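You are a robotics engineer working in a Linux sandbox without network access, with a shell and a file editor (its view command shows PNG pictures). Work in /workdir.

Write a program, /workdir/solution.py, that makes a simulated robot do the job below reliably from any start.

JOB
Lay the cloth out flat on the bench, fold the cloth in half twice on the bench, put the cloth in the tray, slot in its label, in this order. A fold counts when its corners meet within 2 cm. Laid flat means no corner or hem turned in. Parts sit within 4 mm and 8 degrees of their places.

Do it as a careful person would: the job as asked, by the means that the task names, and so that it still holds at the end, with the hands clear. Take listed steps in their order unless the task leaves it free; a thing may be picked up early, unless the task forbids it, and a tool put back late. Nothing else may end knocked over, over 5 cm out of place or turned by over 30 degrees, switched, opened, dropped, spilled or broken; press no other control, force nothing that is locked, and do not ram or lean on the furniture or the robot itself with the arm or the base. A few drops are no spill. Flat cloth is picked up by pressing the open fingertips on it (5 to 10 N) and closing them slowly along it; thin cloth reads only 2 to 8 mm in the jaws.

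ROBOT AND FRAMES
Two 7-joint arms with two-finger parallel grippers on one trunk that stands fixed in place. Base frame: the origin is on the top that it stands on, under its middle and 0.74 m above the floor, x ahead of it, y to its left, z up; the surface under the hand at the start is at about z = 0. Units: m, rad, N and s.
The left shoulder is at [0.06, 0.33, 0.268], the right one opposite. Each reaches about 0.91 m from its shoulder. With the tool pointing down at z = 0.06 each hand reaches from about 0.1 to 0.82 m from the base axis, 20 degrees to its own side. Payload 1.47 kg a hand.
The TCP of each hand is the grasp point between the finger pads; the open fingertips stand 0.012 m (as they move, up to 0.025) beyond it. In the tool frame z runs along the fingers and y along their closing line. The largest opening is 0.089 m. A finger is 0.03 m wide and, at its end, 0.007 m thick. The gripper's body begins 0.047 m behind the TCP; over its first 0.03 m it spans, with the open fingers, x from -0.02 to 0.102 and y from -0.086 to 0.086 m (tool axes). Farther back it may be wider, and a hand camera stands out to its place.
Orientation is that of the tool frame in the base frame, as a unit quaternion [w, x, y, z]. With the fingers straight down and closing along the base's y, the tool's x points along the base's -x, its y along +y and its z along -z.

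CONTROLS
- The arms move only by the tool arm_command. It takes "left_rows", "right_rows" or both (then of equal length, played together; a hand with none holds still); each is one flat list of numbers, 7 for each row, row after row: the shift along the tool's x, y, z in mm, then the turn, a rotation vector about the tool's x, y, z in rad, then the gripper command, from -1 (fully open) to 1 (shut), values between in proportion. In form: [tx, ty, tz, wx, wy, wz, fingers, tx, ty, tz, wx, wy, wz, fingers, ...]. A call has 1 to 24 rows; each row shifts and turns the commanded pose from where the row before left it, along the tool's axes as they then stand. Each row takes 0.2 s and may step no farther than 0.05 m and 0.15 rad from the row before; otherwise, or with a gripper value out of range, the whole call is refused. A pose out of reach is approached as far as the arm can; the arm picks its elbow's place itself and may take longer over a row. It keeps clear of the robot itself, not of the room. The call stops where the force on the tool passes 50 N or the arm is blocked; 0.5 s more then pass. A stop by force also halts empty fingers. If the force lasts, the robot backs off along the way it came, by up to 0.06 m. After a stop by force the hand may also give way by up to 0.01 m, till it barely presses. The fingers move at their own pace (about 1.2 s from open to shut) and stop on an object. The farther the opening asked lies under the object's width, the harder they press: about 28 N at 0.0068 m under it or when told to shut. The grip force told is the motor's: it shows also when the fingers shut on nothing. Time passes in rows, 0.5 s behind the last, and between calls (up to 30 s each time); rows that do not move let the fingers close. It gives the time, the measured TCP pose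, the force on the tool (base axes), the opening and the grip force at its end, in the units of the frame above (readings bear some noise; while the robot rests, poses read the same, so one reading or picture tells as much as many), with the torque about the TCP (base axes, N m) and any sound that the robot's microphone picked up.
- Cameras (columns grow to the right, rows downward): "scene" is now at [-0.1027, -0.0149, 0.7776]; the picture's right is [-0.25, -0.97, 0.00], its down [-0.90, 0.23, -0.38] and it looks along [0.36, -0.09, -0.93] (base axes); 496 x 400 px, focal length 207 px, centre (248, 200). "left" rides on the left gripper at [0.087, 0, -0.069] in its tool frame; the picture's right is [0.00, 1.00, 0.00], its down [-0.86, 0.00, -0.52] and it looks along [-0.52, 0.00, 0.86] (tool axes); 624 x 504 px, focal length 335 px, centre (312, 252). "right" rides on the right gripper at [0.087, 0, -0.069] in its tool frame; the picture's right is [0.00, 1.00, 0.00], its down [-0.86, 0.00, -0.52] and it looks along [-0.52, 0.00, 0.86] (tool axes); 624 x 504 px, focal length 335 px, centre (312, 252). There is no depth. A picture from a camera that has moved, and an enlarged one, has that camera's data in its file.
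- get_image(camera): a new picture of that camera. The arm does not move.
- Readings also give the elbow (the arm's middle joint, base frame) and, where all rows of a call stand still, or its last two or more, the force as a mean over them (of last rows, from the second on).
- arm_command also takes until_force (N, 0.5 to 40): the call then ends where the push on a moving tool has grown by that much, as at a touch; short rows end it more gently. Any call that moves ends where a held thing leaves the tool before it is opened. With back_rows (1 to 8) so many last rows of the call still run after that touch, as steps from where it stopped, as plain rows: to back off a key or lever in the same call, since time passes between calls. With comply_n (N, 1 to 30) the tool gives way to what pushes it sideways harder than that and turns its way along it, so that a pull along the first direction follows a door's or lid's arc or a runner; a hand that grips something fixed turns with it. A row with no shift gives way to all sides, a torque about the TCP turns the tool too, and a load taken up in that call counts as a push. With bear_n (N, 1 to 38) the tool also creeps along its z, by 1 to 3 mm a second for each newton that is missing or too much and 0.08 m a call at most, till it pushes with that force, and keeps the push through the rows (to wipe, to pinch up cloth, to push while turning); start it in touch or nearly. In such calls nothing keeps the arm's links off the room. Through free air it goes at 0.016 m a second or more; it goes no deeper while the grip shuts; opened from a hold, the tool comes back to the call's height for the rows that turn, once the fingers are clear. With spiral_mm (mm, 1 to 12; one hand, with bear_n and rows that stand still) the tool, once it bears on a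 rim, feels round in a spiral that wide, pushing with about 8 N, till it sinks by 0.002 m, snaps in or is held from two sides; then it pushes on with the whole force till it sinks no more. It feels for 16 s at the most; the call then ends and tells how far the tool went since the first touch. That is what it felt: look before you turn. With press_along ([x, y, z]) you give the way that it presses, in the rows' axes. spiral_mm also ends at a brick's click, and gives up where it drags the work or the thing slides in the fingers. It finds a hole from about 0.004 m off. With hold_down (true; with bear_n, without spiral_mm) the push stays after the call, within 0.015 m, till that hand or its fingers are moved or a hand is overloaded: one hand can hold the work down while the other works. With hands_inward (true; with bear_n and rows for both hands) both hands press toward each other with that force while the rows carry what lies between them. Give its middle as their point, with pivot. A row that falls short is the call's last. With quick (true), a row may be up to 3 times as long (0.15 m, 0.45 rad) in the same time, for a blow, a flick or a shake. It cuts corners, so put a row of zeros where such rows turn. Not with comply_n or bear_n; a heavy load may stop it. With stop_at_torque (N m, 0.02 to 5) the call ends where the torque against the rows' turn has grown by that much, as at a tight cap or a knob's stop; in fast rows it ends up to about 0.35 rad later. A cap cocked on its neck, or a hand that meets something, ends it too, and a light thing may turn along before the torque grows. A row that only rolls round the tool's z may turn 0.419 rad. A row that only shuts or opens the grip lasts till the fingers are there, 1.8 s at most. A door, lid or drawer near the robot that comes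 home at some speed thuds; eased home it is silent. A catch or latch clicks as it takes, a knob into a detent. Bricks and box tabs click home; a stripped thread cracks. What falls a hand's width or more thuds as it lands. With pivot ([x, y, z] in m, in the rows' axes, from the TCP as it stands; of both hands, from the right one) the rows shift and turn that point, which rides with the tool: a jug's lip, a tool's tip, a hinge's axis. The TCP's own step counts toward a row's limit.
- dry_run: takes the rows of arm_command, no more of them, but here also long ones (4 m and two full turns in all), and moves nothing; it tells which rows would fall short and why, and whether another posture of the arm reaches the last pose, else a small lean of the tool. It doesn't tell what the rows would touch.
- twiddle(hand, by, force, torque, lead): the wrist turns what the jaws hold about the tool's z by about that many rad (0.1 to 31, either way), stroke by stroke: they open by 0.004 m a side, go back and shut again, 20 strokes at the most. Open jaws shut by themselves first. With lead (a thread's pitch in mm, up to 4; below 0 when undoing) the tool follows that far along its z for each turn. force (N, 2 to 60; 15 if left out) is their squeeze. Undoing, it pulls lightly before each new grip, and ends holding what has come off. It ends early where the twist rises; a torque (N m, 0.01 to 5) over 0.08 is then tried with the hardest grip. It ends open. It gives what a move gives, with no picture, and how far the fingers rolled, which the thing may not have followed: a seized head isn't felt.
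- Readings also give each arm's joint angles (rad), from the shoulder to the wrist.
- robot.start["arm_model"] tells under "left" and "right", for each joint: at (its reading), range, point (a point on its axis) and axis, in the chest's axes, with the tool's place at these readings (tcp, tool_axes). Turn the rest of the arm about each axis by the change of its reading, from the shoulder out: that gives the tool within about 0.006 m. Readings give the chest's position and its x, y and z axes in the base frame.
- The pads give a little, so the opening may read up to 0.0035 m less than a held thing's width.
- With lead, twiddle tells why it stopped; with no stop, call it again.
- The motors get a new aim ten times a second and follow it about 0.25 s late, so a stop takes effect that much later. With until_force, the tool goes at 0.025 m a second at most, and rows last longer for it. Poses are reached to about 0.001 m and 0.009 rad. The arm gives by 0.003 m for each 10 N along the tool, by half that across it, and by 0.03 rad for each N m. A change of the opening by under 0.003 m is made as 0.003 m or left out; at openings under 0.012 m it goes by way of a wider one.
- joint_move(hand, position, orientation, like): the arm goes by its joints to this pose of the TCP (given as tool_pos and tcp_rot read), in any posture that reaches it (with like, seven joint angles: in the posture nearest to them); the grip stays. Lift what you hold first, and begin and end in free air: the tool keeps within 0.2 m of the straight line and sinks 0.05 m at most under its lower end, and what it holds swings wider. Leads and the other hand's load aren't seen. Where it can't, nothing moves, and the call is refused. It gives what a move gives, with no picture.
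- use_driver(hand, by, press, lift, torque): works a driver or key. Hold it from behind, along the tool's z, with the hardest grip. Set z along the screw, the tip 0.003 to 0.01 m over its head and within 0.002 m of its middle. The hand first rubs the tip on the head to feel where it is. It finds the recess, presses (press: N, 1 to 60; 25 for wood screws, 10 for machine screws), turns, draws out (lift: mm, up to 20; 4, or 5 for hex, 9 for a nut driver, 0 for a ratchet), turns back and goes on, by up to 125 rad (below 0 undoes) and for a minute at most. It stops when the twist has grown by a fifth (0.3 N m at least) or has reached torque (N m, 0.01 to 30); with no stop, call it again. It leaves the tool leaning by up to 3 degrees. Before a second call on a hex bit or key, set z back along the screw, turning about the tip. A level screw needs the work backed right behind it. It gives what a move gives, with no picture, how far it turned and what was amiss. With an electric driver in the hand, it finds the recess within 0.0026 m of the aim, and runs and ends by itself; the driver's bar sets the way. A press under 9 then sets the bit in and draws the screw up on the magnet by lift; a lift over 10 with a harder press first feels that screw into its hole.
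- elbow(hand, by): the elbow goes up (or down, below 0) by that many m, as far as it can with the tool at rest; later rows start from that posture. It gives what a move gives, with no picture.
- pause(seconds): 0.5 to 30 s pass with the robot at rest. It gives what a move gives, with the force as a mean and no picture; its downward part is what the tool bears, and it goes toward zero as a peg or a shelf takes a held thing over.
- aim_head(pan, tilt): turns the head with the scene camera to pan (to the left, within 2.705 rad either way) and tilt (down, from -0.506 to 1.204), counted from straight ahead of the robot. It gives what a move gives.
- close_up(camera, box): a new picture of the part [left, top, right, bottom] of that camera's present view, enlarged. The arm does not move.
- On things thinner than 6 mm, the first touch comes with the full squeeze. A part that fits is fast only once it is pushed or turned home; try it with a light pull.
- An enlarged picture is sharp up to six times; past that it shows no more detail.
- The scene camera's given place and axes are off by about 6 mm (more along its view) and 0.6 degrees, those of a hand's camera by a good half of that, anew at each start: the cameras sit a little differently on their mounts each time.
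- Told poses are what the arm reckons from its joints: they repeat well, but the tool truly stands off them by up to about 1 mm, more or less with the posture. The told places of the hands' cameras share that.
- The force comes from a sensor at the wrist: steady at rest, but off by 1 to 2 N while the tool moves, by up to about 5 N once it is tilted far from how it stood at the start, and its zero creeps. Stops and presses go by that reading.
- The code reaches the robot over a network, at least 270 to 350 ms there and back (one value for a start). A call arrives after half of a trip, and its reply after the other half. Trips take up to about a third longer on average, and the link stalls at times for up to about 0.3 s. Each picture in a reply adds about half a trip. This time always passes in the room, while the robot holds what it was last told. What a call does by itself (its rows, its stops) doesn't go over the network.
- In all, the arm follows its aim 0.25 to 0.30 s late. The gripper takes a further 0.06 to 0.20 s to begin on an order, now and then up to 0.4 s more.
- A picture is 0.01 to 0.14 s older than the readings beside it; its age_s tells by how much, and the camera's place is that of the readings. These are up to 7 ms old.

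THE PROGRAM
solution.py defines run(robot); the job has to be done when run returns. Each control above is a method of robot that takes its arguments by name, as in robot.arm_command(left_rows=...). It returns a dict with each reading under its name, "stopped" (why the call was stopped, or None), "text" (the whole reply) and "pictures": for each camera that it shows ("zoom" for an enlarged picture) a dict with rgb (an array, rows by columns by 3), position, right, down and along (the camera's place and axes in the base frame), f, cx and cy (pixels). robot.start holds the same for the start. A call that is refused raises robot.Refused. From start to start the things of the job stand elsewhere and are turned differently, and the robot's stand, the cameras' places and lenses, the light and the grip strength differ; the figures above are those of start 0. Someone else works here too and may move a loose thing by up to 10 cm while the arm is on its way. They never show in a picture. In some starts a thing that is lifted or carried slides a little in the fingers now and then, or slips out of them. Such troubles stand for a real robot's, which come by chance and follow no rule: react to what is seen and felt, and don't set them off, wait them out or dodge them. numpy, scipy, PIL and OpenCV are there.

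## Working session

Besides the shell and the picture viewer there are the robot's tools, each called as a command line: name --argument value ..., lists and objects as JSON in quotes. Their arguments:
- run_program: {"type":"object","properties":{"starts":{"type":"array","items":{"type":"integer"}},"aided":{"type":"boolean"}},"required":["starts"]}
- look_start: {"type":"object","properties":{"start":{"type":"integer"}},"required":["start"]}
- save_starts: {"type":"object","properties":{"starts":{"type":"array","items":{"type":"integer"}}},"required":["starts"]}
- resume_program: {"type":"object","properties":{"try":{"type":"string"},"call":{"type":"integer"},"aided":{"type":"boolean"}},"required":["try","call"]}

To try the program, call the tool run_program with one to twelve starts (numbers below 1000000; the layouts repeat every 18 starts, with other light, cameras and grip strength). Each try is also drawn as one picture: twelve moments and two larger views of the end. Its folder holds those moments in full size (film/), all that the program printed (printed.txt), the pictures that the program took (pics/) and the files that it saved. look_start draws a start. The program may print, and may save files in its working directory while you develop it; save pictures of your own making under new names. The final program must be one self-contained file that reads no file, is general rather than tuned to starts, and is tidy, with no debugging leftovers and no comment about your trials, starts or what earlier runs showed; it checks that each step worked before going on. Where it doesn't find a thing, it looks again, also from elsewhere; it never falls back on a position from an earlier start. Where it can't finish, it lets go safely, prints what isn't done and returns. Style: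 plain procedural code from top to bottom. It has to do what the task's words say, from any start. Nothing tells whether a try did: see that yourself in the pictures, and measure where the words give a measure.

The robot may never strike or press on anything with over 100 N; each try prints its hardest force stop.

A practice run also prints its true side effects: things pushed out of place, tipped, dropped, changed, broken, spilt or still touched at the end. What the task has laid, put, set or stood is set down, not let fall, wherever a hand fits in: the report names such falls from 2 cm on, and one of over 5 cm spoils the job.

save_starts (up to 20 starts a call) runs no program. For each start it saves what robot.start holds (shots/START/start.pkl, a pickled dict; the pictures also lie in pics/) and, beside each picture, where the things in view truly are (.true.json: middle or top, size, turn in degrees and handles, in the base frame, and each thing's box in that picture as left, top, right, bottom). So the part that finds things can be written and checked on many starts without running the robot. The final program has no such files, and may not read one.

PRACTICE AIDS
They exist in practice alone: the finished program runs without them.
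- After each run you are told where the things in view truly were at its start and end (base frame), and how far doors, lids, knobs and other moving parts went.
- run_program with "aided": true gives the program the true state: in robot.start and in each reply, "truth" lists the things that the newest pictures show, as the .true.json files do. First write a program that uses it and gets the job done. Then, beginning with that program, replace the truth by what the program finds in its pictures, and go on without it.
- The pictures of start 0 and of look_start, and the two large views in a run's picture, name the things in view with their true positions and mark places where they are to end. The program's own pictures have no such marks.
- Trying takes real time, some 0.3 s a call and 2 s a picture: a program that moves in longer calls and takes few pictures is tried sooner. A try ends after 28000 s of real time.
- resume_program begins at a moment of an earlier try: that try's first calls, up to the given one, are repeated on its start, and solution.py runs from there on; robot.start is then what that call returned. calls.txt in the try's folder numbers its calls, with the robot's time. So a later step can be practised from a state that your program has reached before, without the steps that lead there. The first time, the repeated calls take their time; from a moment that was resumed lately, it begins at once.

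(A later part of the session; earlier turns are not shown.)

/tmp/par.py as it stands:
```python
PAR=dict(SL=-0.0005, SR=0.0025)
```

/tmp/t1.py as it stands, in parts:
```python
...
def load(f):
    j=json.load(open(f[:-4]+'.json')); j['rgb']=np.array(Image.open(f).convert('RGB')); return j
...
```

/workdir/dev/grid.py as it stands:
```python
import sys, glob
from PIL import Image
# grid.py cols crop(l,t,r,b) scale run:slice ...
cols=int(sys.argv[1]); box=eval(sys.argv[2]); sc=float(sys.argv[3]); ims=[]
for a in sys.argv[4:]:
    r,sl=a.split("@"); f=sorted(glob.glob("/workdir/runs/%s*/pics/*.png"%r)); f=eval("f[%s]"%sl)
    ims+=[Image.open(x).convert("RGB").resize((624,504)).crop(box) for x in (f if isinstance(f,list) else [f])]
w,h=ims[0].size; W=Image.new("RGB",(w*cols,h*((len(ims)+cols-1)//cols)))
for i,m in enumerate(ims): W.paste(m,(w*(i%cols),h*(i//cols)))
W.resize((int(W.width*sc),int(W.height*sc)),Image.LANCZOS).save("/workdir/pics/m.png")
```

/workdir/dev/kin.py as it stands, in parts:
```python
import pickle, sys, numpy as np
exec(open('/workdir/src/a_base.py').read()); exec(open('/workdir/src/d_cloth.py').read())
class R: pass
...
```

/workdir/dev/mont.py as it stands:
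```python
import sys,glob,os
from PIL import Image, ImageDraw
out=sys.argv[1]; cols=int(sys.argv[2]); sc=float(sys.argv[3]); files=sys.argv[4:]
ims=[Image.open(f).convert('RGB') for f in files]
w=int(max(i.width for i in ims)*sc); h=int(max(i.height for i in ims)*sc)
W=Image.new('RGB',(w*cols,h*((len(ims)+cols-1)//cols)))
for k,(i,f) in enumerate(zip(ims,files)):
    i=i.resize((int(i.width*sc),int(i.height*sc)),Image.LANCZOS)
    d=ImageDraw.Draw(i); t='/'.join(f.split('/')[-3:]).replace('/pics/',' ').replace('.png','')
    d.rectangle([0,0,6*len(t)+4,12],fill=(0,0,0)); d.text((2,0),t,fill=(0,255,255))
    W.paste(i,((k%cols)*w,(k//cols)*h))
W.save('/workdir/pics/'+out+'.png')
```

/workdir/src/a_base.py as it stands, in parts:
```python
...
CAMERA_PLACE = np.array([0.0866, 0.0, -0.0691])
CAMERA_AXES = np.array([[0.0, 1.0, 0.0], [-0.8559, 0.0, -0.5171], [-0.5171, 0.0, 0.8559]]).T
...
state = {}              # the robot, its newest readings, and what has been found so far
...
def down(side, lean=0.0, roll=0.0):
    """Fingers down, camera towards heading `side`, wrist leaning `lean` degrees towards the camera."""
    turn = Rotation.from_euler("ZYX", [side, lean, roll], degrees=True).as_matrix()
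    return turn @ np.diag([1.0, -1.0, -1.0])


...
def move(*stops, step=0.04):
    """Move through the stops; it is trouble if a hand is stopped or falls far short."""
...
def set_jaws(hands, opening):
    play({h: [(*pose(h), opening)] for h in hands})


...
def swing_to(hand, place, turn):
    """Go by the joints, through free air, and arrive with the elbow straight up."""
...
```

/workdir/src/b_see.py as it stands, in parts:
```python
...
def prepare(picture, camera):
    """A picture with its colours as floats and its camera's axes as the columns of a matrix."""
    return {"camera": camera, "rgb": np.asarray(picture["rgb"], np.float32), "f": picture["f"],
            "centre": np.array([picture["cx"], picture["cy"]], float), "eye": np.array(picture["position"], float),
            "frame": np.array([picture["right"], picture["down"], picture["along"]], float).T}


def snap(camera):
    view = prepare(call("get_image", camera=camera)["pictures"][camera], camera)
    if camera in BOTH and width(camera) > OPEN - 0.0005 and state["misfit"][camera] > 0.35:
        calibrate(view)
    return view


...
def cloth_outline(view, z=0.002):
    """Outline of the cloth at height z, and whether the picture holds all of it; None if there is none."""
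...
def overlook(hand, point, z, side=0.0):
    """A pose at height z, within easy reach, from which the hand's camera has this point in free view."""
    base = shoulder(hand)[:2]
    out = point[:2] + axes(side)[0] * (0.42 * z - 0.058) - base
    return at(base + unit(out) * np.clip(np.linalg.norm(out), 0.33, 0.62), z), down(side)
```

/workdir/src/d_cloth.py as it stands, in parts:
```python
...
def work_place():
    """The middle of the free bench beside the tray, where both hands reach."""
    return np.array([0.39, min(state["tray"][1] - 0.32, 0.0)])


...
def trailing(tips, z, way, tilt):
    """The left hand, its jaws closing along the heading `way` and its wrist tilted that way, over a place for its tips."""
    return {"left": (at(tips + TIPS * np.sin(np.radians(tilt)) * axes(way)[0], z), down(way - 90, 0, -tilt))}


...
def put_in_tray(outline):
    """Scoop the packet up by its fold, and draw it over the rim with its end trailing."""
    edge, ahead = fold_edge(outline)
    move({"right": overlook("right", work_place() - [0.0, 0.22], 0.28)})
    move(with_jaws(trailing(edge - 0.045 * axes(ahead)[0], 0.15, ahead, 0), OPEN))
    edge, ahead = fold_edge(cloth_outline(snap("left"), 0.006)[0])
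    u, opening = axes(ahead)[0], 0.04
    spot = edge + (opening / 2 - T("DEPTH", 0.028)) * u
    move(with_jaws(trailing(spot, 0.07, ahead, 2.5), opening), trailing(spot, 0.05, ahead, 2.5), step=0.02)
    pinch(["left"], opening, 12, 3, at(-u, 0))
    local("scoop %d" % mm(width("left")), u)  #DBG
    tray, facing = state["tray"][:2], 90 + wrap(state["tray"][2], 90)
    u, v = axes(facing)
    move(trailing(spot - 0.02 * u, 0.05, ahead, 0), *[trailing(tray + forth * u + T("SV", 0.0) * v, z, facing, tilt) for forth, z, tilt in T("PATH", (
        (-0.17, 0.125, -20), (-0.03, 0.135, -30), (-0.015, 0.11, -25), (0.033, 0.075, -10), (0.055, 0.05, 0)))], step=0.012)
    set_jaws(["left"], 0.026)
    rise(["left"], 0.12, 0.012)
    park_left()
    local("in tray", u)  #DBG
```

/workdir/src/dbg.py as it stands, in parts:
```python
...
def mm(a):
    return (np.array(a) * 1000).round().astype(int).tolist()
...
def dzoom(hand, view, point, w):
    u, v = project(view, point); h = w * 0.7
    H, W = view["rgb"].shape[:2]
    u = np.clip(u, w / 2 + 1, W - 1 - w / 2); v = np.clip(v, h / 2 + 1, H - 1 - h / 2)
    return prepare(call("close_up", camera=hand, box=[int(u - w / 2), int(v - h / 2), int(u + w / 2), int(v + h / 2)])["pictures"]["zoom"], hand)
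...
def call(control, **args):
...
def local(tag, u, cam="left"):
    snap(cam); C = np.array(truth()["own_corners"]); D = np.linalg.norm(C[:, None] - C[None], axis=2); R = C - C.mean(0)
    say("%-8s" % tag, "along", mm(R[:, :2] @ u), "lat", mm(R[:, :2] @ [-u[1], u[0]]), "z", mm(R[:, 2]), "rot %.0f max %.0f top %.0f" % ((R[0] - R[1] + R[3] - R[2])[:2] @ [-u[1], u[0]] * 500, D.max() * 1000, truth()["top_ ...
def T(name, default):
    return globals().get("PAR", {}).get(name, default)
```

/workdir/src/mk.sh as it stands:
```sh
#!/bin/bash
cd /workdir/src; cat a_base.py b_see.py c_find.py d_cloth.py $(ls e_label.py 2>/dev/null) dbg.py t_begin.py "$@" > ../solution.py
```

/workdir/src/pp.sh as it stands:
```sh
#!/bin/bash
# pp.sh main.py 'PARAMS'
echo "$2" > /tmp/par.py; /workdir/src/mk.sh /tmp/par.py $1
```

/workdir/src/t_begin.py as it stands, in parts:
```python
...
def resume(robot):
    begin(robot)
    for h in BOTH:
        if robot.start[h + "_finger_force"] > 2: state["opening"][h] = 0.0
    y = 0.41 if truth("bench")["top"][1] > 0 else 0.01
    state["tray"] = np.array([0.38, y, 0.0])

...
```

resume_program --try "115_start41" --call 45 --aided true

```text
start 41: the program ran to its end; ended at 187 s after 40 calls; force stops 0; side effects: none; picture: runs/151_start41/film.png
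truly, at the start (base frame, m): cloth middle [0.219, -0.745, 0.006], its own corners [[0.356, -0.848, 0.003], [0.357, -0.639, 0.005], [0.068, -0.665, 0.001], [0.081, -0.803, 0.001]], 60% lying open; bench top [0.225, -0.22, 0.0], turned 90.0 degrees; tray top [0.38, 0.01, 0.014], turned 90.0 degrees; label card middle [0.55, -0.03, 0.035], turned 90.0 degrees; tray middle [0.38, 0.01, 0.037], turned 90.0 degrees; fabric project board middle [0.42, 0.01, 0.012], turned 90.0 degrees
truly, at the end (base frame, m): cloth middle [0.386, 0.01, 0.018], its own corners [[0.316, -0.069, 0.015], [0.322, -0.052, 0.018], [0.323, -0.072, 0.018], [0.323, -0.069, 0.016]], 26% lying open; bench top [0.225, -0.22, 0.0], turned 90.0 degrees; tray top [0.38, 0.01, 0.014], turned 90.0 degrees; label card middle [0.55, -0.03, 0.035], turned 90.0 degrees; tray middle [0.38, 0.01, 0.037], turned 90.0 degrees; fabric project board middle [0.42, 0.01, 0.012], turned 90.0 degrees
turned     top-bottom (ahead, left): right [6, -9] left [-6, -2] len [295, 288] top 14
aim 1 cr 0 w [[3, 5]] dent [4, 1]
hang     along [2, -2, -2, 1] lat [1, -5, 5, -2] z [1, 2, -4, 2] rot -1 max 12 top 180
fold 2   along [3, -1, -4, 2] lat [5, -6, 2, -1] z [-1, 2, 1, -1] rot 4 max 12 top 24
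scoop 7  along [4, -1, -4, 1] lat [6, -6, 2, -1] z [-1, 2, 1, -1] rot 5 max 13 top 24
in tray  along [-4, 14, -6, -4] lat [5, -1, -2, -2] z [-2, 1, 1, -1] rot 3 max 20 top 39
```

```bash
cd /workdir; for r in 147 148 149 150 151; do d=$(ls -d runs/${r}_*); t=$(grep "seen" $d/log.txt | tail -1 | tr -d '[' | cut -d']' -f1); echo $d $t $(awk -v t=$t '$2>t-0.8 && $2<t+0.8' $d/calls.txt | tr '\n' ' '); done; cd src; cat > t_h.py <<'EOF'

def run(robot):
    resume(robot)
    put_in_tray(cloth_outline(snap("right"), 0.006)[0])
EOF
./pp.sh t_h.py 'PAR=dict(PATH=((-0.17, 0.125, -20), (-0.03, 0.135, -30), (-0.01, 0.10, -25), (0.018, 0.07, -10), (0.04, 0.05, 0)))'
```

```text
runs/147_start44 158 72 158.3 s arm_command 73 158.7 s get_image
runs/148_start42 158 71 158.2 s arm_command 72 158.6 s get_image
runs/149_start45 162 70 161.6 s arm_command 71 161.9 s get_image
runs/150_start40 192 87 191.5 s arm_command 88 191.8 s get_image
runs/151_start41 153 69 152.6 s arm_command 70 152.9 s get_image
```

resume_program --try "151_start41" --call 70 --aided true

```text
start 41: the program ran to its end; ended at 188 s after 17 calls; force stops 0; side effects: none; picture: runs/152_start41/film.png
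truly, at the start (base frame, m): cloth middle [0.219, -0.745, 0.006], its own corners [[0.356, -0.848, 0.003], [0.357, -0.639, 0.005], [0.068, -0.665, 0.001], [0.081, -0.803, 0.001]], 60% lying open; bench top [0.225, -0.22, 0.0], turned 90.0 degrees; tray top [0.38, 0.01, 0.014], turned 90.0 degrees; label card middle [0.55, -0.03, 0.035], turned 90.0 degrees; tray middle [0.38, 0.01, 0.037], turned 90.0 degrees; fabric project board middle [0.42, 0.01, 0.012], turned 90.0 degrees
truly, at the end (base frame, m): cloth middle [0.389, -0.007, 0.018], its own corners [[0.321, -0.087, 0.015], [0.325, -0.07, 0.018], [0.329, -0.09, 0.018], [0.328, -0.087, 0.015]], 27% lying open; bench top [0.225, -0.22, 0.0], turned 90.0 degrees; tray top [0.38, 0.01, 0.014], turned 90.0 degrees; label card middle [0.55, -0.03, 0.035], turned 90.0 degrees; tray middle [0.38, 0.01, 0.037], turned 90.0 degrees; fabric project board middle [0.42, 0.01, 0.012], turned 90.0 degrees
scoop 6  along [4, -1, -4, 1] lat [5, -7, 2, 0] z [-1, 2, 1, -1] rot 5 max 13 top 27
in tray  along [-4, 13, -7, -4] lat [5, 1, -3, -2] z [-2, 1, 1, -2] rot 3 max 20 top 39
```

resume_program --try "150_start40" --call 88 --aided true

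```text
start 40: the program ran to its end; ended at 224 s after 16 calls; force stops 0; side effects: none; picture: runs/153_start40/film.png
truly, at the start (base frame, m): cloth middle [0.213, -0.71, 0.006], its own corners [[0.334, -0.832, 0.003], [0.365, -0.625, 0.005], [0.075, -0.61, 0.001], [0.068, -0.747, 0.001]], 59% lying open; bench top [0.225, -0.22, 0.0], turned 90.0 degrees; tray top [0.38, 0.01, 0.014], turned 90.0 degrees; label card middle [0.55, -0.03, 0.035], turned 90.0 degrees; fabric project board middle [0.42, 0.01, 0.012], turned 90.0 degrees; tray middle [0.38, 0.01, 0.037], turned 90.0 degrees
truly, at the end (base frame, m): cloth middle [0.379, -0.003, 0.018], its own corners [[0.308, -0.075, 0.015], [0.316, -0.058, 0.018], [0.312, -0.085, 0.015], [0.313, -0.083, 0.015]], 27% lying open; bench top [0.225, -0.22, 0.0], turned 90.0 degrees; tray top [0.38, 0.01, 0.014], turned 90.0 degrees; label card middle [0.55, -0.03, 0.035], turned 90.0 degrees; tray middle [0.38, 0.01, 0.037], turned 90.0 degrees; fabric project board middle [0.42, 0.01, 0.012], turned 90.0 degrees
scoop 9  along [4, 2, -6, -1] lat [2, -7, 4, 1] z [-1, 4, -1, -1] rot 3 max 15 top 25
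in tray  along [0, 17, -10, -8] lat [4, -4, 0, -1] z [-1, 2, -1, -1] rot 4 max 27 top 37
```

resume_program --try "149_start45" --call 71 --aided true

```text
start 45: the program ran to its end; ended at 196 s after 16 calls; force stops 0; side effects: none; picture: runs/154_start45/film.png
truly, at the start (base frame, m): cloth middle [0.208, -0.737, 0.006], its own corners [[0.337, -0.85, 0.003], [0.354, -0.642, 0.005], [0.063, -0.646, 0.001], [0.066, -0.785, 0.001]], 60% lying open; bench top [0.225, -0.22, 0.0], turned 90.0 degrees; tray top [0.38, 0.01, 0.014], turned 90.0 degrees; label card middle [0.55, -0.03, 0.035], turned 90.0 degrees; tray middle [0.38, 0.01, 0.037], turned 90.0 degrees; fabric project board middle [0.42, 0.01, 0.012], turned 90.0 degrees
truly, at the end (base frame, m): cloth middle [0.384, -0.006, 0.018], its own corners [[0.308, -0.072, 0.015], [0.313, -0.066, 0.018], [0.308, -0.082, 0.017], [0.319, -0.077, 0.015]], 27% lying open; bench top [0.225, -0.22, 0.0], turned 90.0 degrees; tray top [0.38, 0.01, 0.014], turned 90.0 degrees; label card middle [0.55, -0.03, 0.035], turned 90.0 degrees; tray middle [0.38, 0.01, 0.037], turned 90.0 degrees; fabric project board middle [0.42, 0.01, 0.012], turned 90.0 degrees
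scoop 9  along [3, 1, -5, 2] lat [1, -1, 7, -6] z [-1, 1, 0, -1] rot -6 max 15 top 26
in tray  along [2, 8, -8, -3] lat [4, -1, 4, -7] z [-1, 2, 1, -1] rot -3 max 17 top 35
```

```bash
cd /workdir/src; python3 - <<'EOF'
s=open('d_cloth.py').read()
a=s.index('    move(trailing(spot - 0.02 * u, 0.05, ahead, 0)'); b=s.index('    set_jaws(["left"], 0.026)')
s=s[:a]+'''    stops = [trailing(spot - 0.02 * u, 0.05, ahead, 0)] + [trailing(tray + forth * u + T("SV", 0.0) * v, z, facing, tilt) for forth, z, tilt in T("PATH", (
        (-0.17, 0.125, -20), (-0.03, 0.135, -30), (-0.015, 0.11, -25), (0.033, 0.075, -10), (0.055, 0.05, 0)))]
    if T("TRACE", 0):  #DBG
        for stop in stops: move(stop, step=0.012); local("%d %d" % (mm((stop["left"][0][:2] - tray) @ u), mm(stop["left"][0][2])), u); snap("right")  #DBG
    else:  #DBG
      move(*stops, step=0.012)
'''+s[b:]
s=s.replace('''    move({"right": overlook("right", work_place() - [0.0, 0.22], 0.28)})
''','''    move({"right": overlook("right", work_place() - [0.0, 0.22], 0.28)})
    if T("TRACE", 0): swing_to("right", np.array([0.62, -0.30, 0.16]), down(-40, 60))  #DBG
''')
open('d_cloth.py','w').write(s)
EOF
./pp.sh t_h.py 'PAR=dict(TRACE=1, PATH=((-0.2,0.11,-15),(-0.17, 0.125, -20), (-0.09, 0.13, -25), (-0.03, 0.135, -30), (-0.015, 0.11, -25), (0.033, 0.075, -10), (0.055, 0.05, 0),(0.075,0.05,0)))'; python3 - <<'EOF'
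exec(open('/workdir/src/a_base.py').read())
r=down(-40,60); print(r[:,2], r@CAMERA_AXES[:,2], r@CAMERA_PLACE)
r=down(-40,30); print(r[:,2], r@CAMERA_AXES[:,2], r@CAMERA_PLACE)
r=down(-60,35); print(r[:,2], r@CAMERA_AXES[:,2], r@CAMERA_PLACE)
EOF
```

```text
[-0.66341395  0.5566704  -0.5       ] [-0.76587679  0.64264693  0.01987174] [ 0.07901163 -0.06629863 -0.0404478 ]
[-0.38302222  0.3213938  -0.8660254 ] [-0.67088007  0.56293522 -0.48268114] [ 0.08391848 -0.07041597  0.01654236]
[-0.28678822  0.49673176 -0.81915204] [-0.4572538   0.79198681 -0.40451586] [ 0.05528635 -0.09575877  0.00693169]
```

```bash
cd /workdir/src; python3 - <<'EOF'
s=open('d_cloth.py').read()
s=s.replace('''    if T("TRACE", 0): swing_to("right", np.array([0.62, -0.30, 0.16]), down(-40, 60))  #DBG
''','')
s=s.replace('''u); snap("right")  #DBG
    else''','''u); dzoom("scene", prepare(state["robot"].start["pictures"].get("scene") or call("get_image", camera="scene")["pictures"]["scene"], "scene") if "sv" not in state else state["sv"], stop["left"][0] * [1, 1, 0.4] - [0, 0.04, 0], 85)  #DBG
    else''')
s=s.replace('''prepare(state["robot"].start["pictures"].get("scene") or call("get_image", camera="scene")["pictures"]["scene"], "scene") if "sv" not in state else state["sv"]''','''state.get("sv") or state.setdefault("sv", snap("scene"))''')
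open('d_cloth.py','w').write(s)
EOF
./pp.sh t_h.py 'PAR=dict(TRACE=1, PATH=((-0.2,0.11,-15),(-0.17, 0.125, -20), (-0.09, 0.13, -25), (-0.03, 0.135, -30), (-0.015, 0.11, -25), (0.033, 0.075, -10), (0.055, 0.05, 0),(0.075,0.05,0)))'
```

```text
(no output)
```

resume_program --try "150_start40" --call 88 --aided true

```text
start 40: the program ran to its end; ended at 237 s after 41 calls; force stops 0; side effects: none; picture: runs/155_start40/film.png
truly, at the start (base frame, m): cloth middle [0.213, -0.71, 0.006], its own corners [[0.334, -0.832, 0.003], [0.365, -0.625, 0.005], [0.075, -0.61, 0.001], [0.068, -0.747, 0.001]], 59% lying open; bench top [0.225, -0.22, 0.0], turned 90.0 degrees; tray top [0.38, 0.01, 0.014], turned 90.0 degrees; label card middle [0.55, -0.03, 0.035], turned 90.0 degrees; fabric project board middle [0.42, 0.01, 0.012], turned 90.0 degrees; tray middle [0.38, 0.01, 0.037], turned 90.0 degrees
truly, at the end (base frame, m): cloth middle [0.381, 0.026, 0.018], its own corners [[0.312, -0.047, 0.015], [0.314, -0.034, 0.019], [0.311, -0.051, 0.016], [0.314, -0.05, 0.015]], 26% lying open; bench top [0.225, -0.22, 0.0], turned 90.0 degrees; tray top [0.38, 0.01, 0.014], turned 90.0 degrees; label card middle [0.55, -0.03, 0.035], turned 90.0 degrees; tray middle [0.38, 0.01, 0.037], turned 90.0 degrees; fabric project board middle [0.42, 0.01, 0.012], turned 90.0 degrees
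scoop 5  along [5, 2, -6, -1] lat [2, -7, 4, 1] z [-1, 3, -1, -1] rot 3 max 14 top 23
-289 50  along [4, 1, -4, -1] lat [-1, -8, 7, 2] z [-1, 4, -1, -1] rot 1 max 16 top 32
-207 110 along [3, 6, -7, -3] lat [1, -5, 4, 1] z [-1, 3, -1, -1] rot 1 max 16 top 102
-179 125 along [3, 6, -7, -3] lat [1, -4, 3, 0] z [-1, 2, -1, -1] rot 1 max 15 top 117
-101 130 along [4, 7, -7, -2] lat [1, -3, 3, 0] z [-1, 2, -1, -1] rot 1 max 16 top 122
-43 135  along [-1, 10, -6, -4] lat [1, -3, 2, -1] z [-1, 2, 0, -1] rot 1 max 17 top 128
-26 110  along [-1, 11, -5, -4] lat [1, -3, 2, -1] z [-1, 3, 0, -1] rot 1 max 17 top 102
28 75    along [-2, 11, -6, -4] lat [1, -2, 2, -1] z [-1, 3, 0, -1] rot -0 max 18 top 68
55 50    along [-2, 12, -6, -4] lat [1, -2, 2, -1] z [-1, 3, 0, -1] rot -0 max 18 top 42
75 50    along [-2, 12, -6, -4] lat [1, -1, 2, -1] z [-1, 3, 0, -1] rot -1 max 18 top 42
in tray  along [-2, 11, -5, -5] lat [1, -1, 2, -1] z [-1, 3, 0, -1] rot -1 max 18 top 37
```

```bash
cd /workdir; python3 dev/mont.py m 5 0.6 $(ls $(ls -d runs/* | tail -1)/pics/*zoom.png | tail -9) $(ls $(ls -d runs/* | tail -1)/pics/*left.png | tail -1)
```

```text
(no output)
```

View /workdir/pics/m.png

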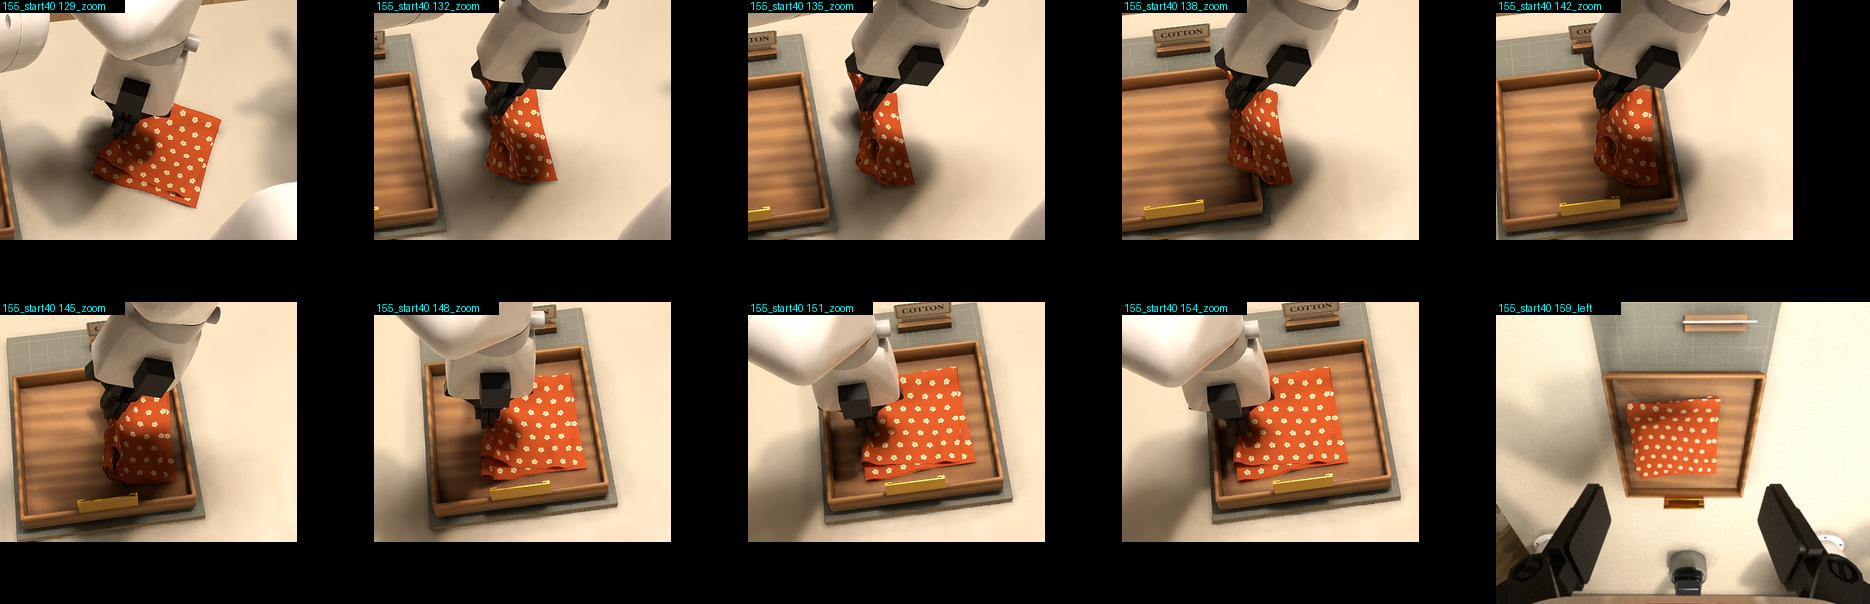

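```bash
cd /workdir/src; sed -i 's/    u, opening = axes(ahead)\[0\], 0.04$/    u, opening = axes(ahead)[0], T("W0", 0.04)/; s/ahead, 2.5), opening), trailing(spot, 0.05, ahead, 2.5)/ahead, T("T0", 2.5)), opening), trailing(spot, 0.05, ahead, T("T0", 2.5))/' d_cloth.py; ./pp.sh t_h.py 'PAR=dict(W0=0.03, DEPTH=0.016, T0=3.5, PATH=((-0.17, 0.135, -10), (-0.03, 0.145, -15), (-0.015, 0.12, -15), (0.04, 0.08, -5), (0.067, 0.05, 0)))'
```

```text
(no output)
```

resume_program --try "151_start41" --call 70 --aided true

```text
start 41: the program ran to its end; ended at 189 s after 17 calls; force stops 0; side effects: none; picture: runs/156_start41/film.png
truly, at the start (base frame, m): cloth middle [0.219, -0.745, 0.006], its own corners [[0.356, -0.848, 0.003], [0.357, -0.639, 0.005], [0.068, -0.665, 0.001], [0.081, -0.803, 0.001]], 60% lying open; bench top [0.225, -0.22, 0.0], turned 90.0 degrees; tray top [0.38, 0.01, 0.014], turned 90.0 degrees; label card middle [0.55, -0.03, 0.035], turned 90.0 degrees; tray middle [0.38, 0.01, 0.037], turned 90.0 degrees; fabric project board middle [0.42, 0.01, 0.012], turned 90.0 degrees
truly, at the end (base frame, m): cloth middle [0.377, 0.019, 0.018], its own corners [[0.298, -0.05, 0.015], [0.307, -0.04, 0.018], [0.303, -0.052, 0.017], [0.305, -0.049, 0.016]], 26% lying open; bench top [0.225, -0.22, 0.0], turned 90.0 degrees; tray top [0.38, 0.01, 0.014], turned 90.0 degrees; label card middle [0.55, -0.03, 0.035], turned 90.0 degrees; tray middle [0.38, 0.01, 0.037], turned 90.0 degrees; fabric project board middle [0.42, 0.01, 0.012], turned 90.0 degrees
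scoop 3  along [2, 3, -5, -1] lat [5, -5, 1, -1] z [-2, 1, 1, -2] rot 4 max 10 top 28
in tray  along [-2, 8, -4, -1] lat [5, -4, 0, -2] z [-2, 1, 1, -1] rot 4 max 14 top 38
```

resume_program --try "150_start40" --call 88 --aided true

```text
start 40: the program ran to its end; ended at 228 s after 17 calls; force stops 0; side effects: none; picture: runs/157_start40/film.png
truly, at the start (base frame, m): cloth middle [0.213, -0.71, 0.006], its own corners [[0.334, -0.832, 0.003], [0.365, -0.625, 0.005], [0.075, -0.61, 0.001], [0.068, -0.747, 0.001]], 59% lying open; bench top [0.225, -0.22, 0.0], turned 90.0 degrees; tray top [0.38, 0.01, 0.014], turned 90.0 degrees; label card middle [0.55, -0.03, 0.035], turned 90.0 degrees; fabric project board middle [0.42, 0.01, 0.012], turned 90.0 degrees; tray middle [0.38, 0.01, 0.037], turned 90.0 degrees
truly, at the end (base frame, m): cloth middle [0.385, 0.01, 0.017], its own corners [[0.319, -0.066, 0.015], [0.334, -0.059, 0.018], [0.323, -0.073, 0.016], [0.323, -0.071, 0.015]], 27% lying open; bench top [0.225, -0.22, 0.0], turned 90.0 degrees; tray top [0.38, 0.01, 0.014], turned 90.0 degrees; label card middle [0.55, -0.03, 0.035], turned 90.0 degrees; tray middle [0.38, 0.01, 0.037], turned 90.0 degrees; fabric project board middle [0.42, 0.01, 0.012], turned 90.0 degrees
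scoop 8  along [3, 9, -8, -3] lat [3, -9, 4, 1] z [-1, 3, -1, -1] rot 5 max 22 top 27
in tray  along [1, 8, -6, -4] lat [6, -9, 2, 2] z [-1, 2, 0, -1] rot 8 max 18 top 36
```

resume_program --try "149_start45" --call 71 --aided true

```text
start 45: the program ran to its end; ended at 199 s after 17 calls; force stops 0; side effects: none; picture: runs/158_start45/film.png
truly, at the start (base frame, m): cloth middle [0.208, -0.737, 0.006], its own corners [[0.337, -0.85, 0.003], [0.354, -0.642, 0.005], [0.063, -0.646, 0.001], [0.066, -0.785, 0.001]], 60% lying open; bench top [0.225, -0.22, 0.0], turned 90.0 degrees; tray top [0.38, 0.01, 0.014], turned 90.0 degrees; label card middle [0.55, -0.03, 0.035], turned 90.0 degrees; tray middle [0.38, 0.01, 0.037], turned 90.0 degrees; fabric project board middle [0.42, 0.01, 0.012], turned 90.0 degrees
truly, at the end (base frame, m): cloth middle [0.39, 0.022, 0.018], its own corners [[0.315, -0.048, 0.015], [0.322, -0.044, 0.018], [0.314, -0.049, 0.017], [0.323, -0.048, 0.015]], 27% lying open; bench top [0.225, -0.22, 0.0], turned 90.0 degrees; tray top [0.38, 0.01, 0.014], turned 90.0 degrees; label card middle [0.55, -0.03, 0.035], turned 90.0 degrees; tray middle [0.38, 0.01, 0.037], turned 90.0 degrees; fabric project board middle [0.42, 0.01, 0.012], turned 90.0 degrees
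scoop 7  along [3, 1, -6, 2] lat [1, -1, 7, -6] z [-1, 1, 0, -1] rot -6 max 15 top 24
in tray  along [-1, 3, -2, -1] lat [4, -4, 5, -5] z [-1, 2, 1, -1] rot -1 max 9 top 37
```

resume_program --try "148_start42" --call 72 --aided true

```text
start 42: the program ran to its end; ended at 191 s after 16 calls; force stops 0; side effects: none; picture: runs/159_start42/film.png
truly, at the start (base frame, m): cloth middle [0.229, -0.733, 0.006], its own corners [[0.345, -0.859, 0.003], [0.385, -0.655, 0.005], [0.096, -0.626, 0.001], [0.083, -0.764, 0.001]], 60% lying open; bench top [0.225, -0.22, 0.0], turned 90.0 degrees; tray top [0.38, 0.01, 0.014], turned 90.0 degrees; label card middle [0.55, -0.03, 0.035], turned 90.0 degrees; tray middle [0.38, 0.01, 0.037], turned 90.0 degrees; fabric project board middle [0.42, 0.01, 0.012], turned 90.0 degrees
truly, at the end (base frame, m): cloth middle [0.385, 0.021, 0.018], its own corners [[0.312, -0.048, 0.015], [0.326, -0.047, 0.019], [0.316, -0.058, 0.015], [0.316, -0.052, 0.015]], 26% lying open; bench top [0.225, -0.22, 0.0], turned 90.0 degrees; tray top [0.38, 0.01, 0.014], turned 90.0 degrees; label card middle [0.55, -0.03, 0.035], turned 90.0 degrees; tray middle [0.38, 0.01, 0.037], turned 90.0 degrees; fabric project board middle [0.42, 0.01, 0.012], turned 90.0 degrees
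scoop 8  along [6, -1, -6, 2] lat [6, -11, 3, 2] z [-1, 3, -1, -1] rot 8 max 18 top 38
in tray  along [3, 4, -7, -1] lat [6, -9, 2, 2] z [-1, 3, -1, -1] rot 7 max 15 top 42
```

resume_program --try "147_start44" --call 73 --aided true

```text
start 44: the program ran to its end; ended at 192 s after 16 calls; force stops 0; side effects: none; picture: runs/160_start44/film.png
truly, at the start (base frame, m): cloth middle [0.24, -0.714, 0.006], its own corners [[0.379, -0.815, 0.003], [0.378, -0.607, 0.005], [0.088, -0.636, 0.001], [0.103, -0.774, 0.001]], 59% lying open; bench top [0.225, -0.22, 0.0], turned 90.0 degrees; tray top [0.38, 0.01, 0.014], turned 90.0 degrees; label card middle [0.55, -0.03, 0.035], turned 90.0 degrees
truly, at the end (base frame, m): cloth middle [0.382, 0.018, 0.018], its own corners [[0.305, -0.049, 0.015], [0.316, -0.053, 0.018], [0.306, -0.051, 0.017], [0.314, -0.051, 0.016]], 26% lying open; bench top [0.225, -0.22, 0.0], turned 90.0 degrees; tray top [0.38, 0.01, 0.014], turned 90.0 degrees; label card middle [0.55, -0.03, 0.035], turned 90.0 degrees; tray middle [0.38, 0.01, 0.037], turned 90.0 degrees; fabric project board middle [0.42, 0.01, 0.012], turned 90.0 degrees
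scoop 4  along [5, -1, -6, 2] lat [0, 0, 7, -7] z [0, 2, 0, 0] rot -7 max 16 top 28
in tray  along [2, -2, 0, 0] lat [5, -6, 4, -4] z [-2, 1, 1, -1] rot 2 max 12 top 38
```

```bash
cd /workdir/src; sed -i 's/pinch(\["left"\], opening, 12, 3, at(-u, 0))/pinch(["left"], opening, T("F", 12), 3, at(-T("BACK", 1.0) * u, 0))/' d_cloth.py; ./pp.sh t_h.py 'PAR=dict(W0=0.03, DEPTH=0.018, BACK=1.4, T0=3.5, PATH=((-0.17, 0.14, -20), (-0.03, 0.155, -25), (-0.015, 0.12, -20), (0.04, 0.08, -5), (0.067, 0.05, 0)))'
```

```text
(no output)
```

resume_program --try "151_start41" --call 70 --aided true

```text
start 41: the program ran to its end; ended at 188 s after 17 calls; force stops 0; side effects: none; picture: runs/161_start41/film.png
truly, at the start (base frame, m): cloth middle [0.219, -0.745, 0.006], its own corners [[0.356, -0.848, 0.003], [0.357, -0.639, 0.005], [0.068, -0.665, 0.001], [0.081, -0.803, 0.001]], 60% lying open; bench top [0.225, -0.22, 0.0], turned 90.0 degrees; tray top [0.38, 0.01, 0.014], turned 90.0 degrees; label card middle [0.55, -0.03, 0.035], turned 90.0 degrees; tray middle [0.38, 0.01, 0.037], turned 90.0 degrees; fabric project board middle [0.42, 0.01, 0.012], turned 90.0 degrees
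truly, at the end (base frame, m): cloth middle [0.379, 0.022, 0.018], its own corners [[0.304, -0.049, 0.015], [0.309, -0.041, 0.018], [0.307, -0.05, 0.017], [0.311, -0.049, 0.016]], 26% lying open; bench top [0.225, -0.22, 0.0], turned 90.0 degrees; tray top [0.38, 0.01, 0.014], turned 90.0 degrees; label card middle [0.55, -0.03, 0.035], turned 90.0 degrees; tray middle [0.38, 0.01, 0.037], turned 90.0 degrees; fabric project board middle [0.42, 0.01, 0.012], turned 90.0 degrees
scoop 4  along [4, -1, -4, 2] lat [5, -6, 2, 0] z [-1, 2, 1, -1] rot 5 max 12 top 25
in tray  along [-2, 6, -3, -2] lat [4, -1, 1, -3] z [-2, 1, 1, -1] rot 1 max 10 top 38
```

resume_program --try "150_start40" --call 88 --aided true

```text
start 40: the program ran to its end; ended at 226 s after 17 calls; force stops 0; side effects: none; picture: runs/162_start40/film.png
truly, at the start (base frame, m): cloth middle [0.213, -0.71, 0.006], its own corners [[0.334, -0.832, 0.003], [0.365, -0.625, 0.005], [0.075, -0.61, 0.001], [0.068, -0.747, 0.001]], 59% lying open; bench top [0.225, -0.22, 0.0], turned 90.0 degrees; tray top [0.38, 0.01, 0.014], turned 90.0 degrees; label card middle [0.55, -0.03, 0.035], turned 90.0 degrees; fabric project board middle [0.42, 0.01, 0.012], turned 90.0 degrees; tray middle [0.38, 0.01, 0.037], turned 90.0 degrees
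truly, at the end (base frame, m): cloth middle [0.389, -0.002, 0.018], its own corners [[0.331, -0.082, 0.015], [0.336, -0.062, 0.018], [0.339, -0.095, 0.025], [0.341, -0.094, 0.015]], 27% lying open; bench top [0.225, -0.22, 0.0], turned 90.0 degrees; tray top [0.38, 0.01, 0.014], turned 90.0 degrees; label card middle [0.55, -0.03, 0.035], turned 90.0 degrees; tray middle [0.38, 0.01, 0.037], turned 90.0 degrees; fabric project board middle [0.42, 0.01, 0.012], turned 90.0 degrees
scoop 2  along [3, 6, -7, -2] lat [1, -7, 4, 1] z [-1, 3, -1, -1] rot 2 max 18 top 26
in tray  along [1, 21, -12, -11] lat [6, 1, -2, -4] z [-3, 0, 7, -3] rot 2 max 34 top 38
```

```bash
cd /workdir; grep -E "far corners|lifted|over |seen|STALL|uneven" runs/115_start40/log.txt | head -14 | cut -c1-170; ls runs/115_start40/pics/*.png | xargs -n1 basename | head -22 | tr '\n' ' '; python3 dev/grid.py 4 "(0,0,624,504)" 0.7 115_start40@12:20
```

```text
[10] seen [[324, -839], [362, -698], [87, -606], [56, -671]] [146, 291, 72, 317] 0.0151
[32] seen [[538, -381], [518, -110], [242, -217], [264, -373]] [272, 296, 158, 275] 0.0620
[38] far corners [540, -382] [520, -112]
[46] uneven [0.35 0.05]
[57]    lifted apart 224.9 pull 0.1 0.5 w 2.3 2.3 z 315 317
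[62] far corners [441, -453] [351, -182]
[65] far corners [439, -453] [354, -181]
[68] far corners [437, -452] [359, -178]
[70]    over apart 224.4 pull -0.2 0.3 w 2.3 2.3 z 36 36
[81] seen [[440, -454], [363, -168], [221, -210], [303, -499]] [295, 148, 300, 143] 0.0412
[97] seen [[557, -318], [553, -175], [260, -176], [260, -323]] [142, 294, 147, 296] 0.0408
[113] uneven [ 0.03 -0.81]
[114] uneven [ 0.03 -0.69]
[116] uneven [-0.03 -0.2 ]
000_left.png 000_right.png 000_scene.png 002_left.png 006_right.png 016_right.png 020_left.png 021_right.png 032_left.png 033_right.png 035_left.png 036_right.png 039_left.png 040_right.png 050_right.png 058_right.png 063_left.png 064_right.png 077_right.png 084_left.png 085_right.png 097_right.png xargs: basename: terminated by signal 13
```

View /workdir/pics/m.png

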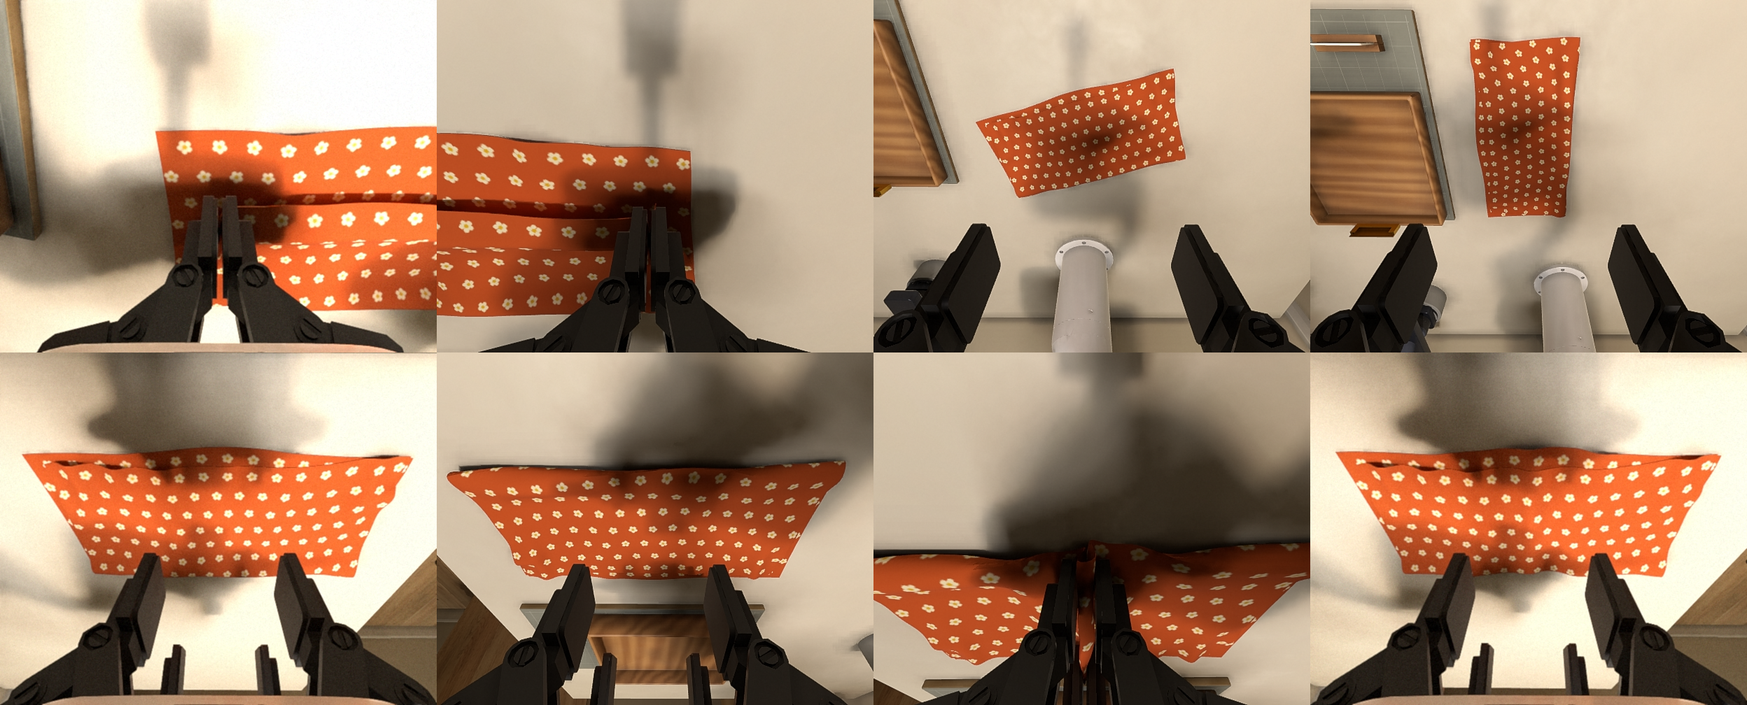

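```bash
cd /workdir; cat runs/115_start43/log.txt | cut -c1-200; tail -3 runs/115_start43/printed.txt; echo; tail -14 runs/115_start42/log.txt | cut -c1-260;  tail -2 runs/115_start42/printed.txt | cut -c1-300; echo; tail -8 runs/115_start40/log.txt | cut -c1-260; tail -2 runs/115_start40/printed.txt | cut -c1-300; python3 - <<'EOF'
import json,glob
for n in range(18):
    for f in glob.glob('/workdir/shots/%d/pics/*scene.true.json'%n)+glob.glob('/workdir/shots/%d/pics/*right.true.json'%n):
        t=json.load(open(f)); t=t['things'] if isinstance(t,dict) else t
        c=[x for x in t if x['name']=='cloth']
        if c: print(n,[[round(v*1000) for v in p[:2]] for p in c[0]['own_corners']]); break
EOF
```

```text
[0] find scene 2 0.92 [ 0.3918  0.0132 88.5962]
[5] calibrate left [ 0.8  0.5  3.8 -0.2 -1.4 -7.3] 0.40
[5] find left 2 0.99 [ 0.377   0.0092 -0.0179]
[10] calibrate right [ 6.6 -2.7  0.4  0.9 -3.1 -1.1] 7.86
[10] seen [[224, -20], [224, 56], [191, 57], [191, -20]] [76, 33, 78, 33] 0.0024
[12] short right [0.2064 0.0316 0.055 ] [ 0.3651 -0.0311  0.2693]
  File "solution.py", line 126, in move
    raise Trouble("the %s hand did not get there (%s)" % (hand, stopped or "out of reach"))
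<run_path>.Trouble: the right hand did not get there (out of reach)

[253] find left 2 0.93 [0.3776 0.0098 0.0478]
[253] stand [-1, -1] tray [-2, 0] 0.1 0.0
[257] find left 1 0.55 None
[257] again False
[266] find left 2 0.63 [0.3768 0.0105 0.0296]
[266] tray again ([-2, 0], '0.0')
[270] feel [-2, 0] foot [-3.4 -1.1] h 64.8 [266, 11, 91]
[274] feel [-2, 0] foot [-1.3  0.2] h 64.3 [268, 11, 91]
[279] feel [0, 0] foot [-0.2  0.1] h 64.7 [269, 11, 91]
[284] feel [0, 0] foot [1.2 0.3] h 59.5 [270, 12, 86]
[288] feel [0, 1] foot [0.9 0.6] h 59.5 [270, 12, 86]
[296] feel [0, -1] foot [ 0.8 -1.8] h 38.5 [270, 10, 65]
[300] STOP stopped in row 5 (left hand): the arm was blocked (upper arm on something outside); the commanded pose is now the measured one
[300] short left [0.2688 0.0173 0.17  ] [-0.0011  0.0006 -0.0116]
    raise Trouble("the %s hand did not get there (%s)" % (hand, stopped or "out of reach"))
<run_path>.Trouble: the left hand did not get there (stopped in row 5 (left hand): the arm was blocked (upper arm on something outside); the commanded pose is now the measured one)

[260] in tray  along [-6, 28, -13, -10] lat [1, -4, 0, 2] z [-2, 1, 1, -2] max 40 top 38
[262] find left 1 0.86 [  0.551   -0.0318 180.152 ]
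[262] find left 2 0.81 [  0.3804   0.0109 359.8378]
[262] stand [1, -2] tray [0, 1] 0.2 -0.2
[266] find left 1 0.56 [  0.5512  -0.0311 180.0418]
[266] again ([1, -1], '0.0')
[272] STOP stopped in row 5 (left hand): the held thing left the tool; the commanded pose is now the measured one
[272] short left [ 0.5507 -0.0235  0.135 ] [ 0.0001 -0.0005 -0.0127]
    raise Trouble("the %s hand did not get there (%s)" % (hand, stopped or "out of reach"))
<run_path>.Trouble: the left hand did not get there (stopped in row 5 (left hand): the held thing left the tool; the commanded pose is now the measured one)
0 [[308, -799], [356, -597], [68, -557], [50, -694]]
1 [[367, -728], [317, -526], [43, -624], [91, -754]]
2 [[326, -749], [343, -542], [53, -545], [55, -684]]
3 [[414, -409], [447, -204], [156, -186], [148, -324]]
4 [[334, -832], [365, -625], [75, -610], [68, -747]]
5 [[356, -848], [357, -639], [68, -665], [81, -803]]
6 [[345, -859], [385, -655], [96, -626], [83, -764]]
7 [[433, -796], [425, -588], [137, -628], [157, -765]]
8 [[379, -815], [378, -607], [88, -636], [103, -774]]
9 [[337, -850], [354, -642], [63, -646], [66, -785]]
10 [[318, -822], [325, -614], [35, -633], [44, -772]]
11 [[299, -772], [332, -567], [42, -549], [33, -686]]
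12 [[309, -827], [332, -620], [41, -617], [40, -755]]
13 [[337, -863], [387, -660], [101, -620], [80, -756]]
14 [[328, -806], [333, -597], [43, -617], [54, -755]]
15 [[360, -726], [360, -518], [71, -545], [84, -682]]
16 [[342, -778], [343, -570], [54, -597], [67, -734]]
17 [[383, -780], [343, -575], [65, -658], [105, -789]]
```

```bash
cd /workdir; python3 dev/mont.py m 3 0.85 runs/115_start41/pics/109_left.png runs/115_start44/pics/107_left.png runs/115_start45/pics/110_left.png runs/115_start40/pics/144_left.png runs/115_start40/pics/148_left.png runs/115_start42/film/$(ls runs/115_start42/film | tail -1); ls runs/115_start42/film
```

```text
00_0s.png
01_24s.png
02_39s.png
03_67s.png
04_84s.png
05_102s.png
06_135s.png
07_162s.png
08_191s.png
09_226s.png
10_266s.png
11_300s.png
```

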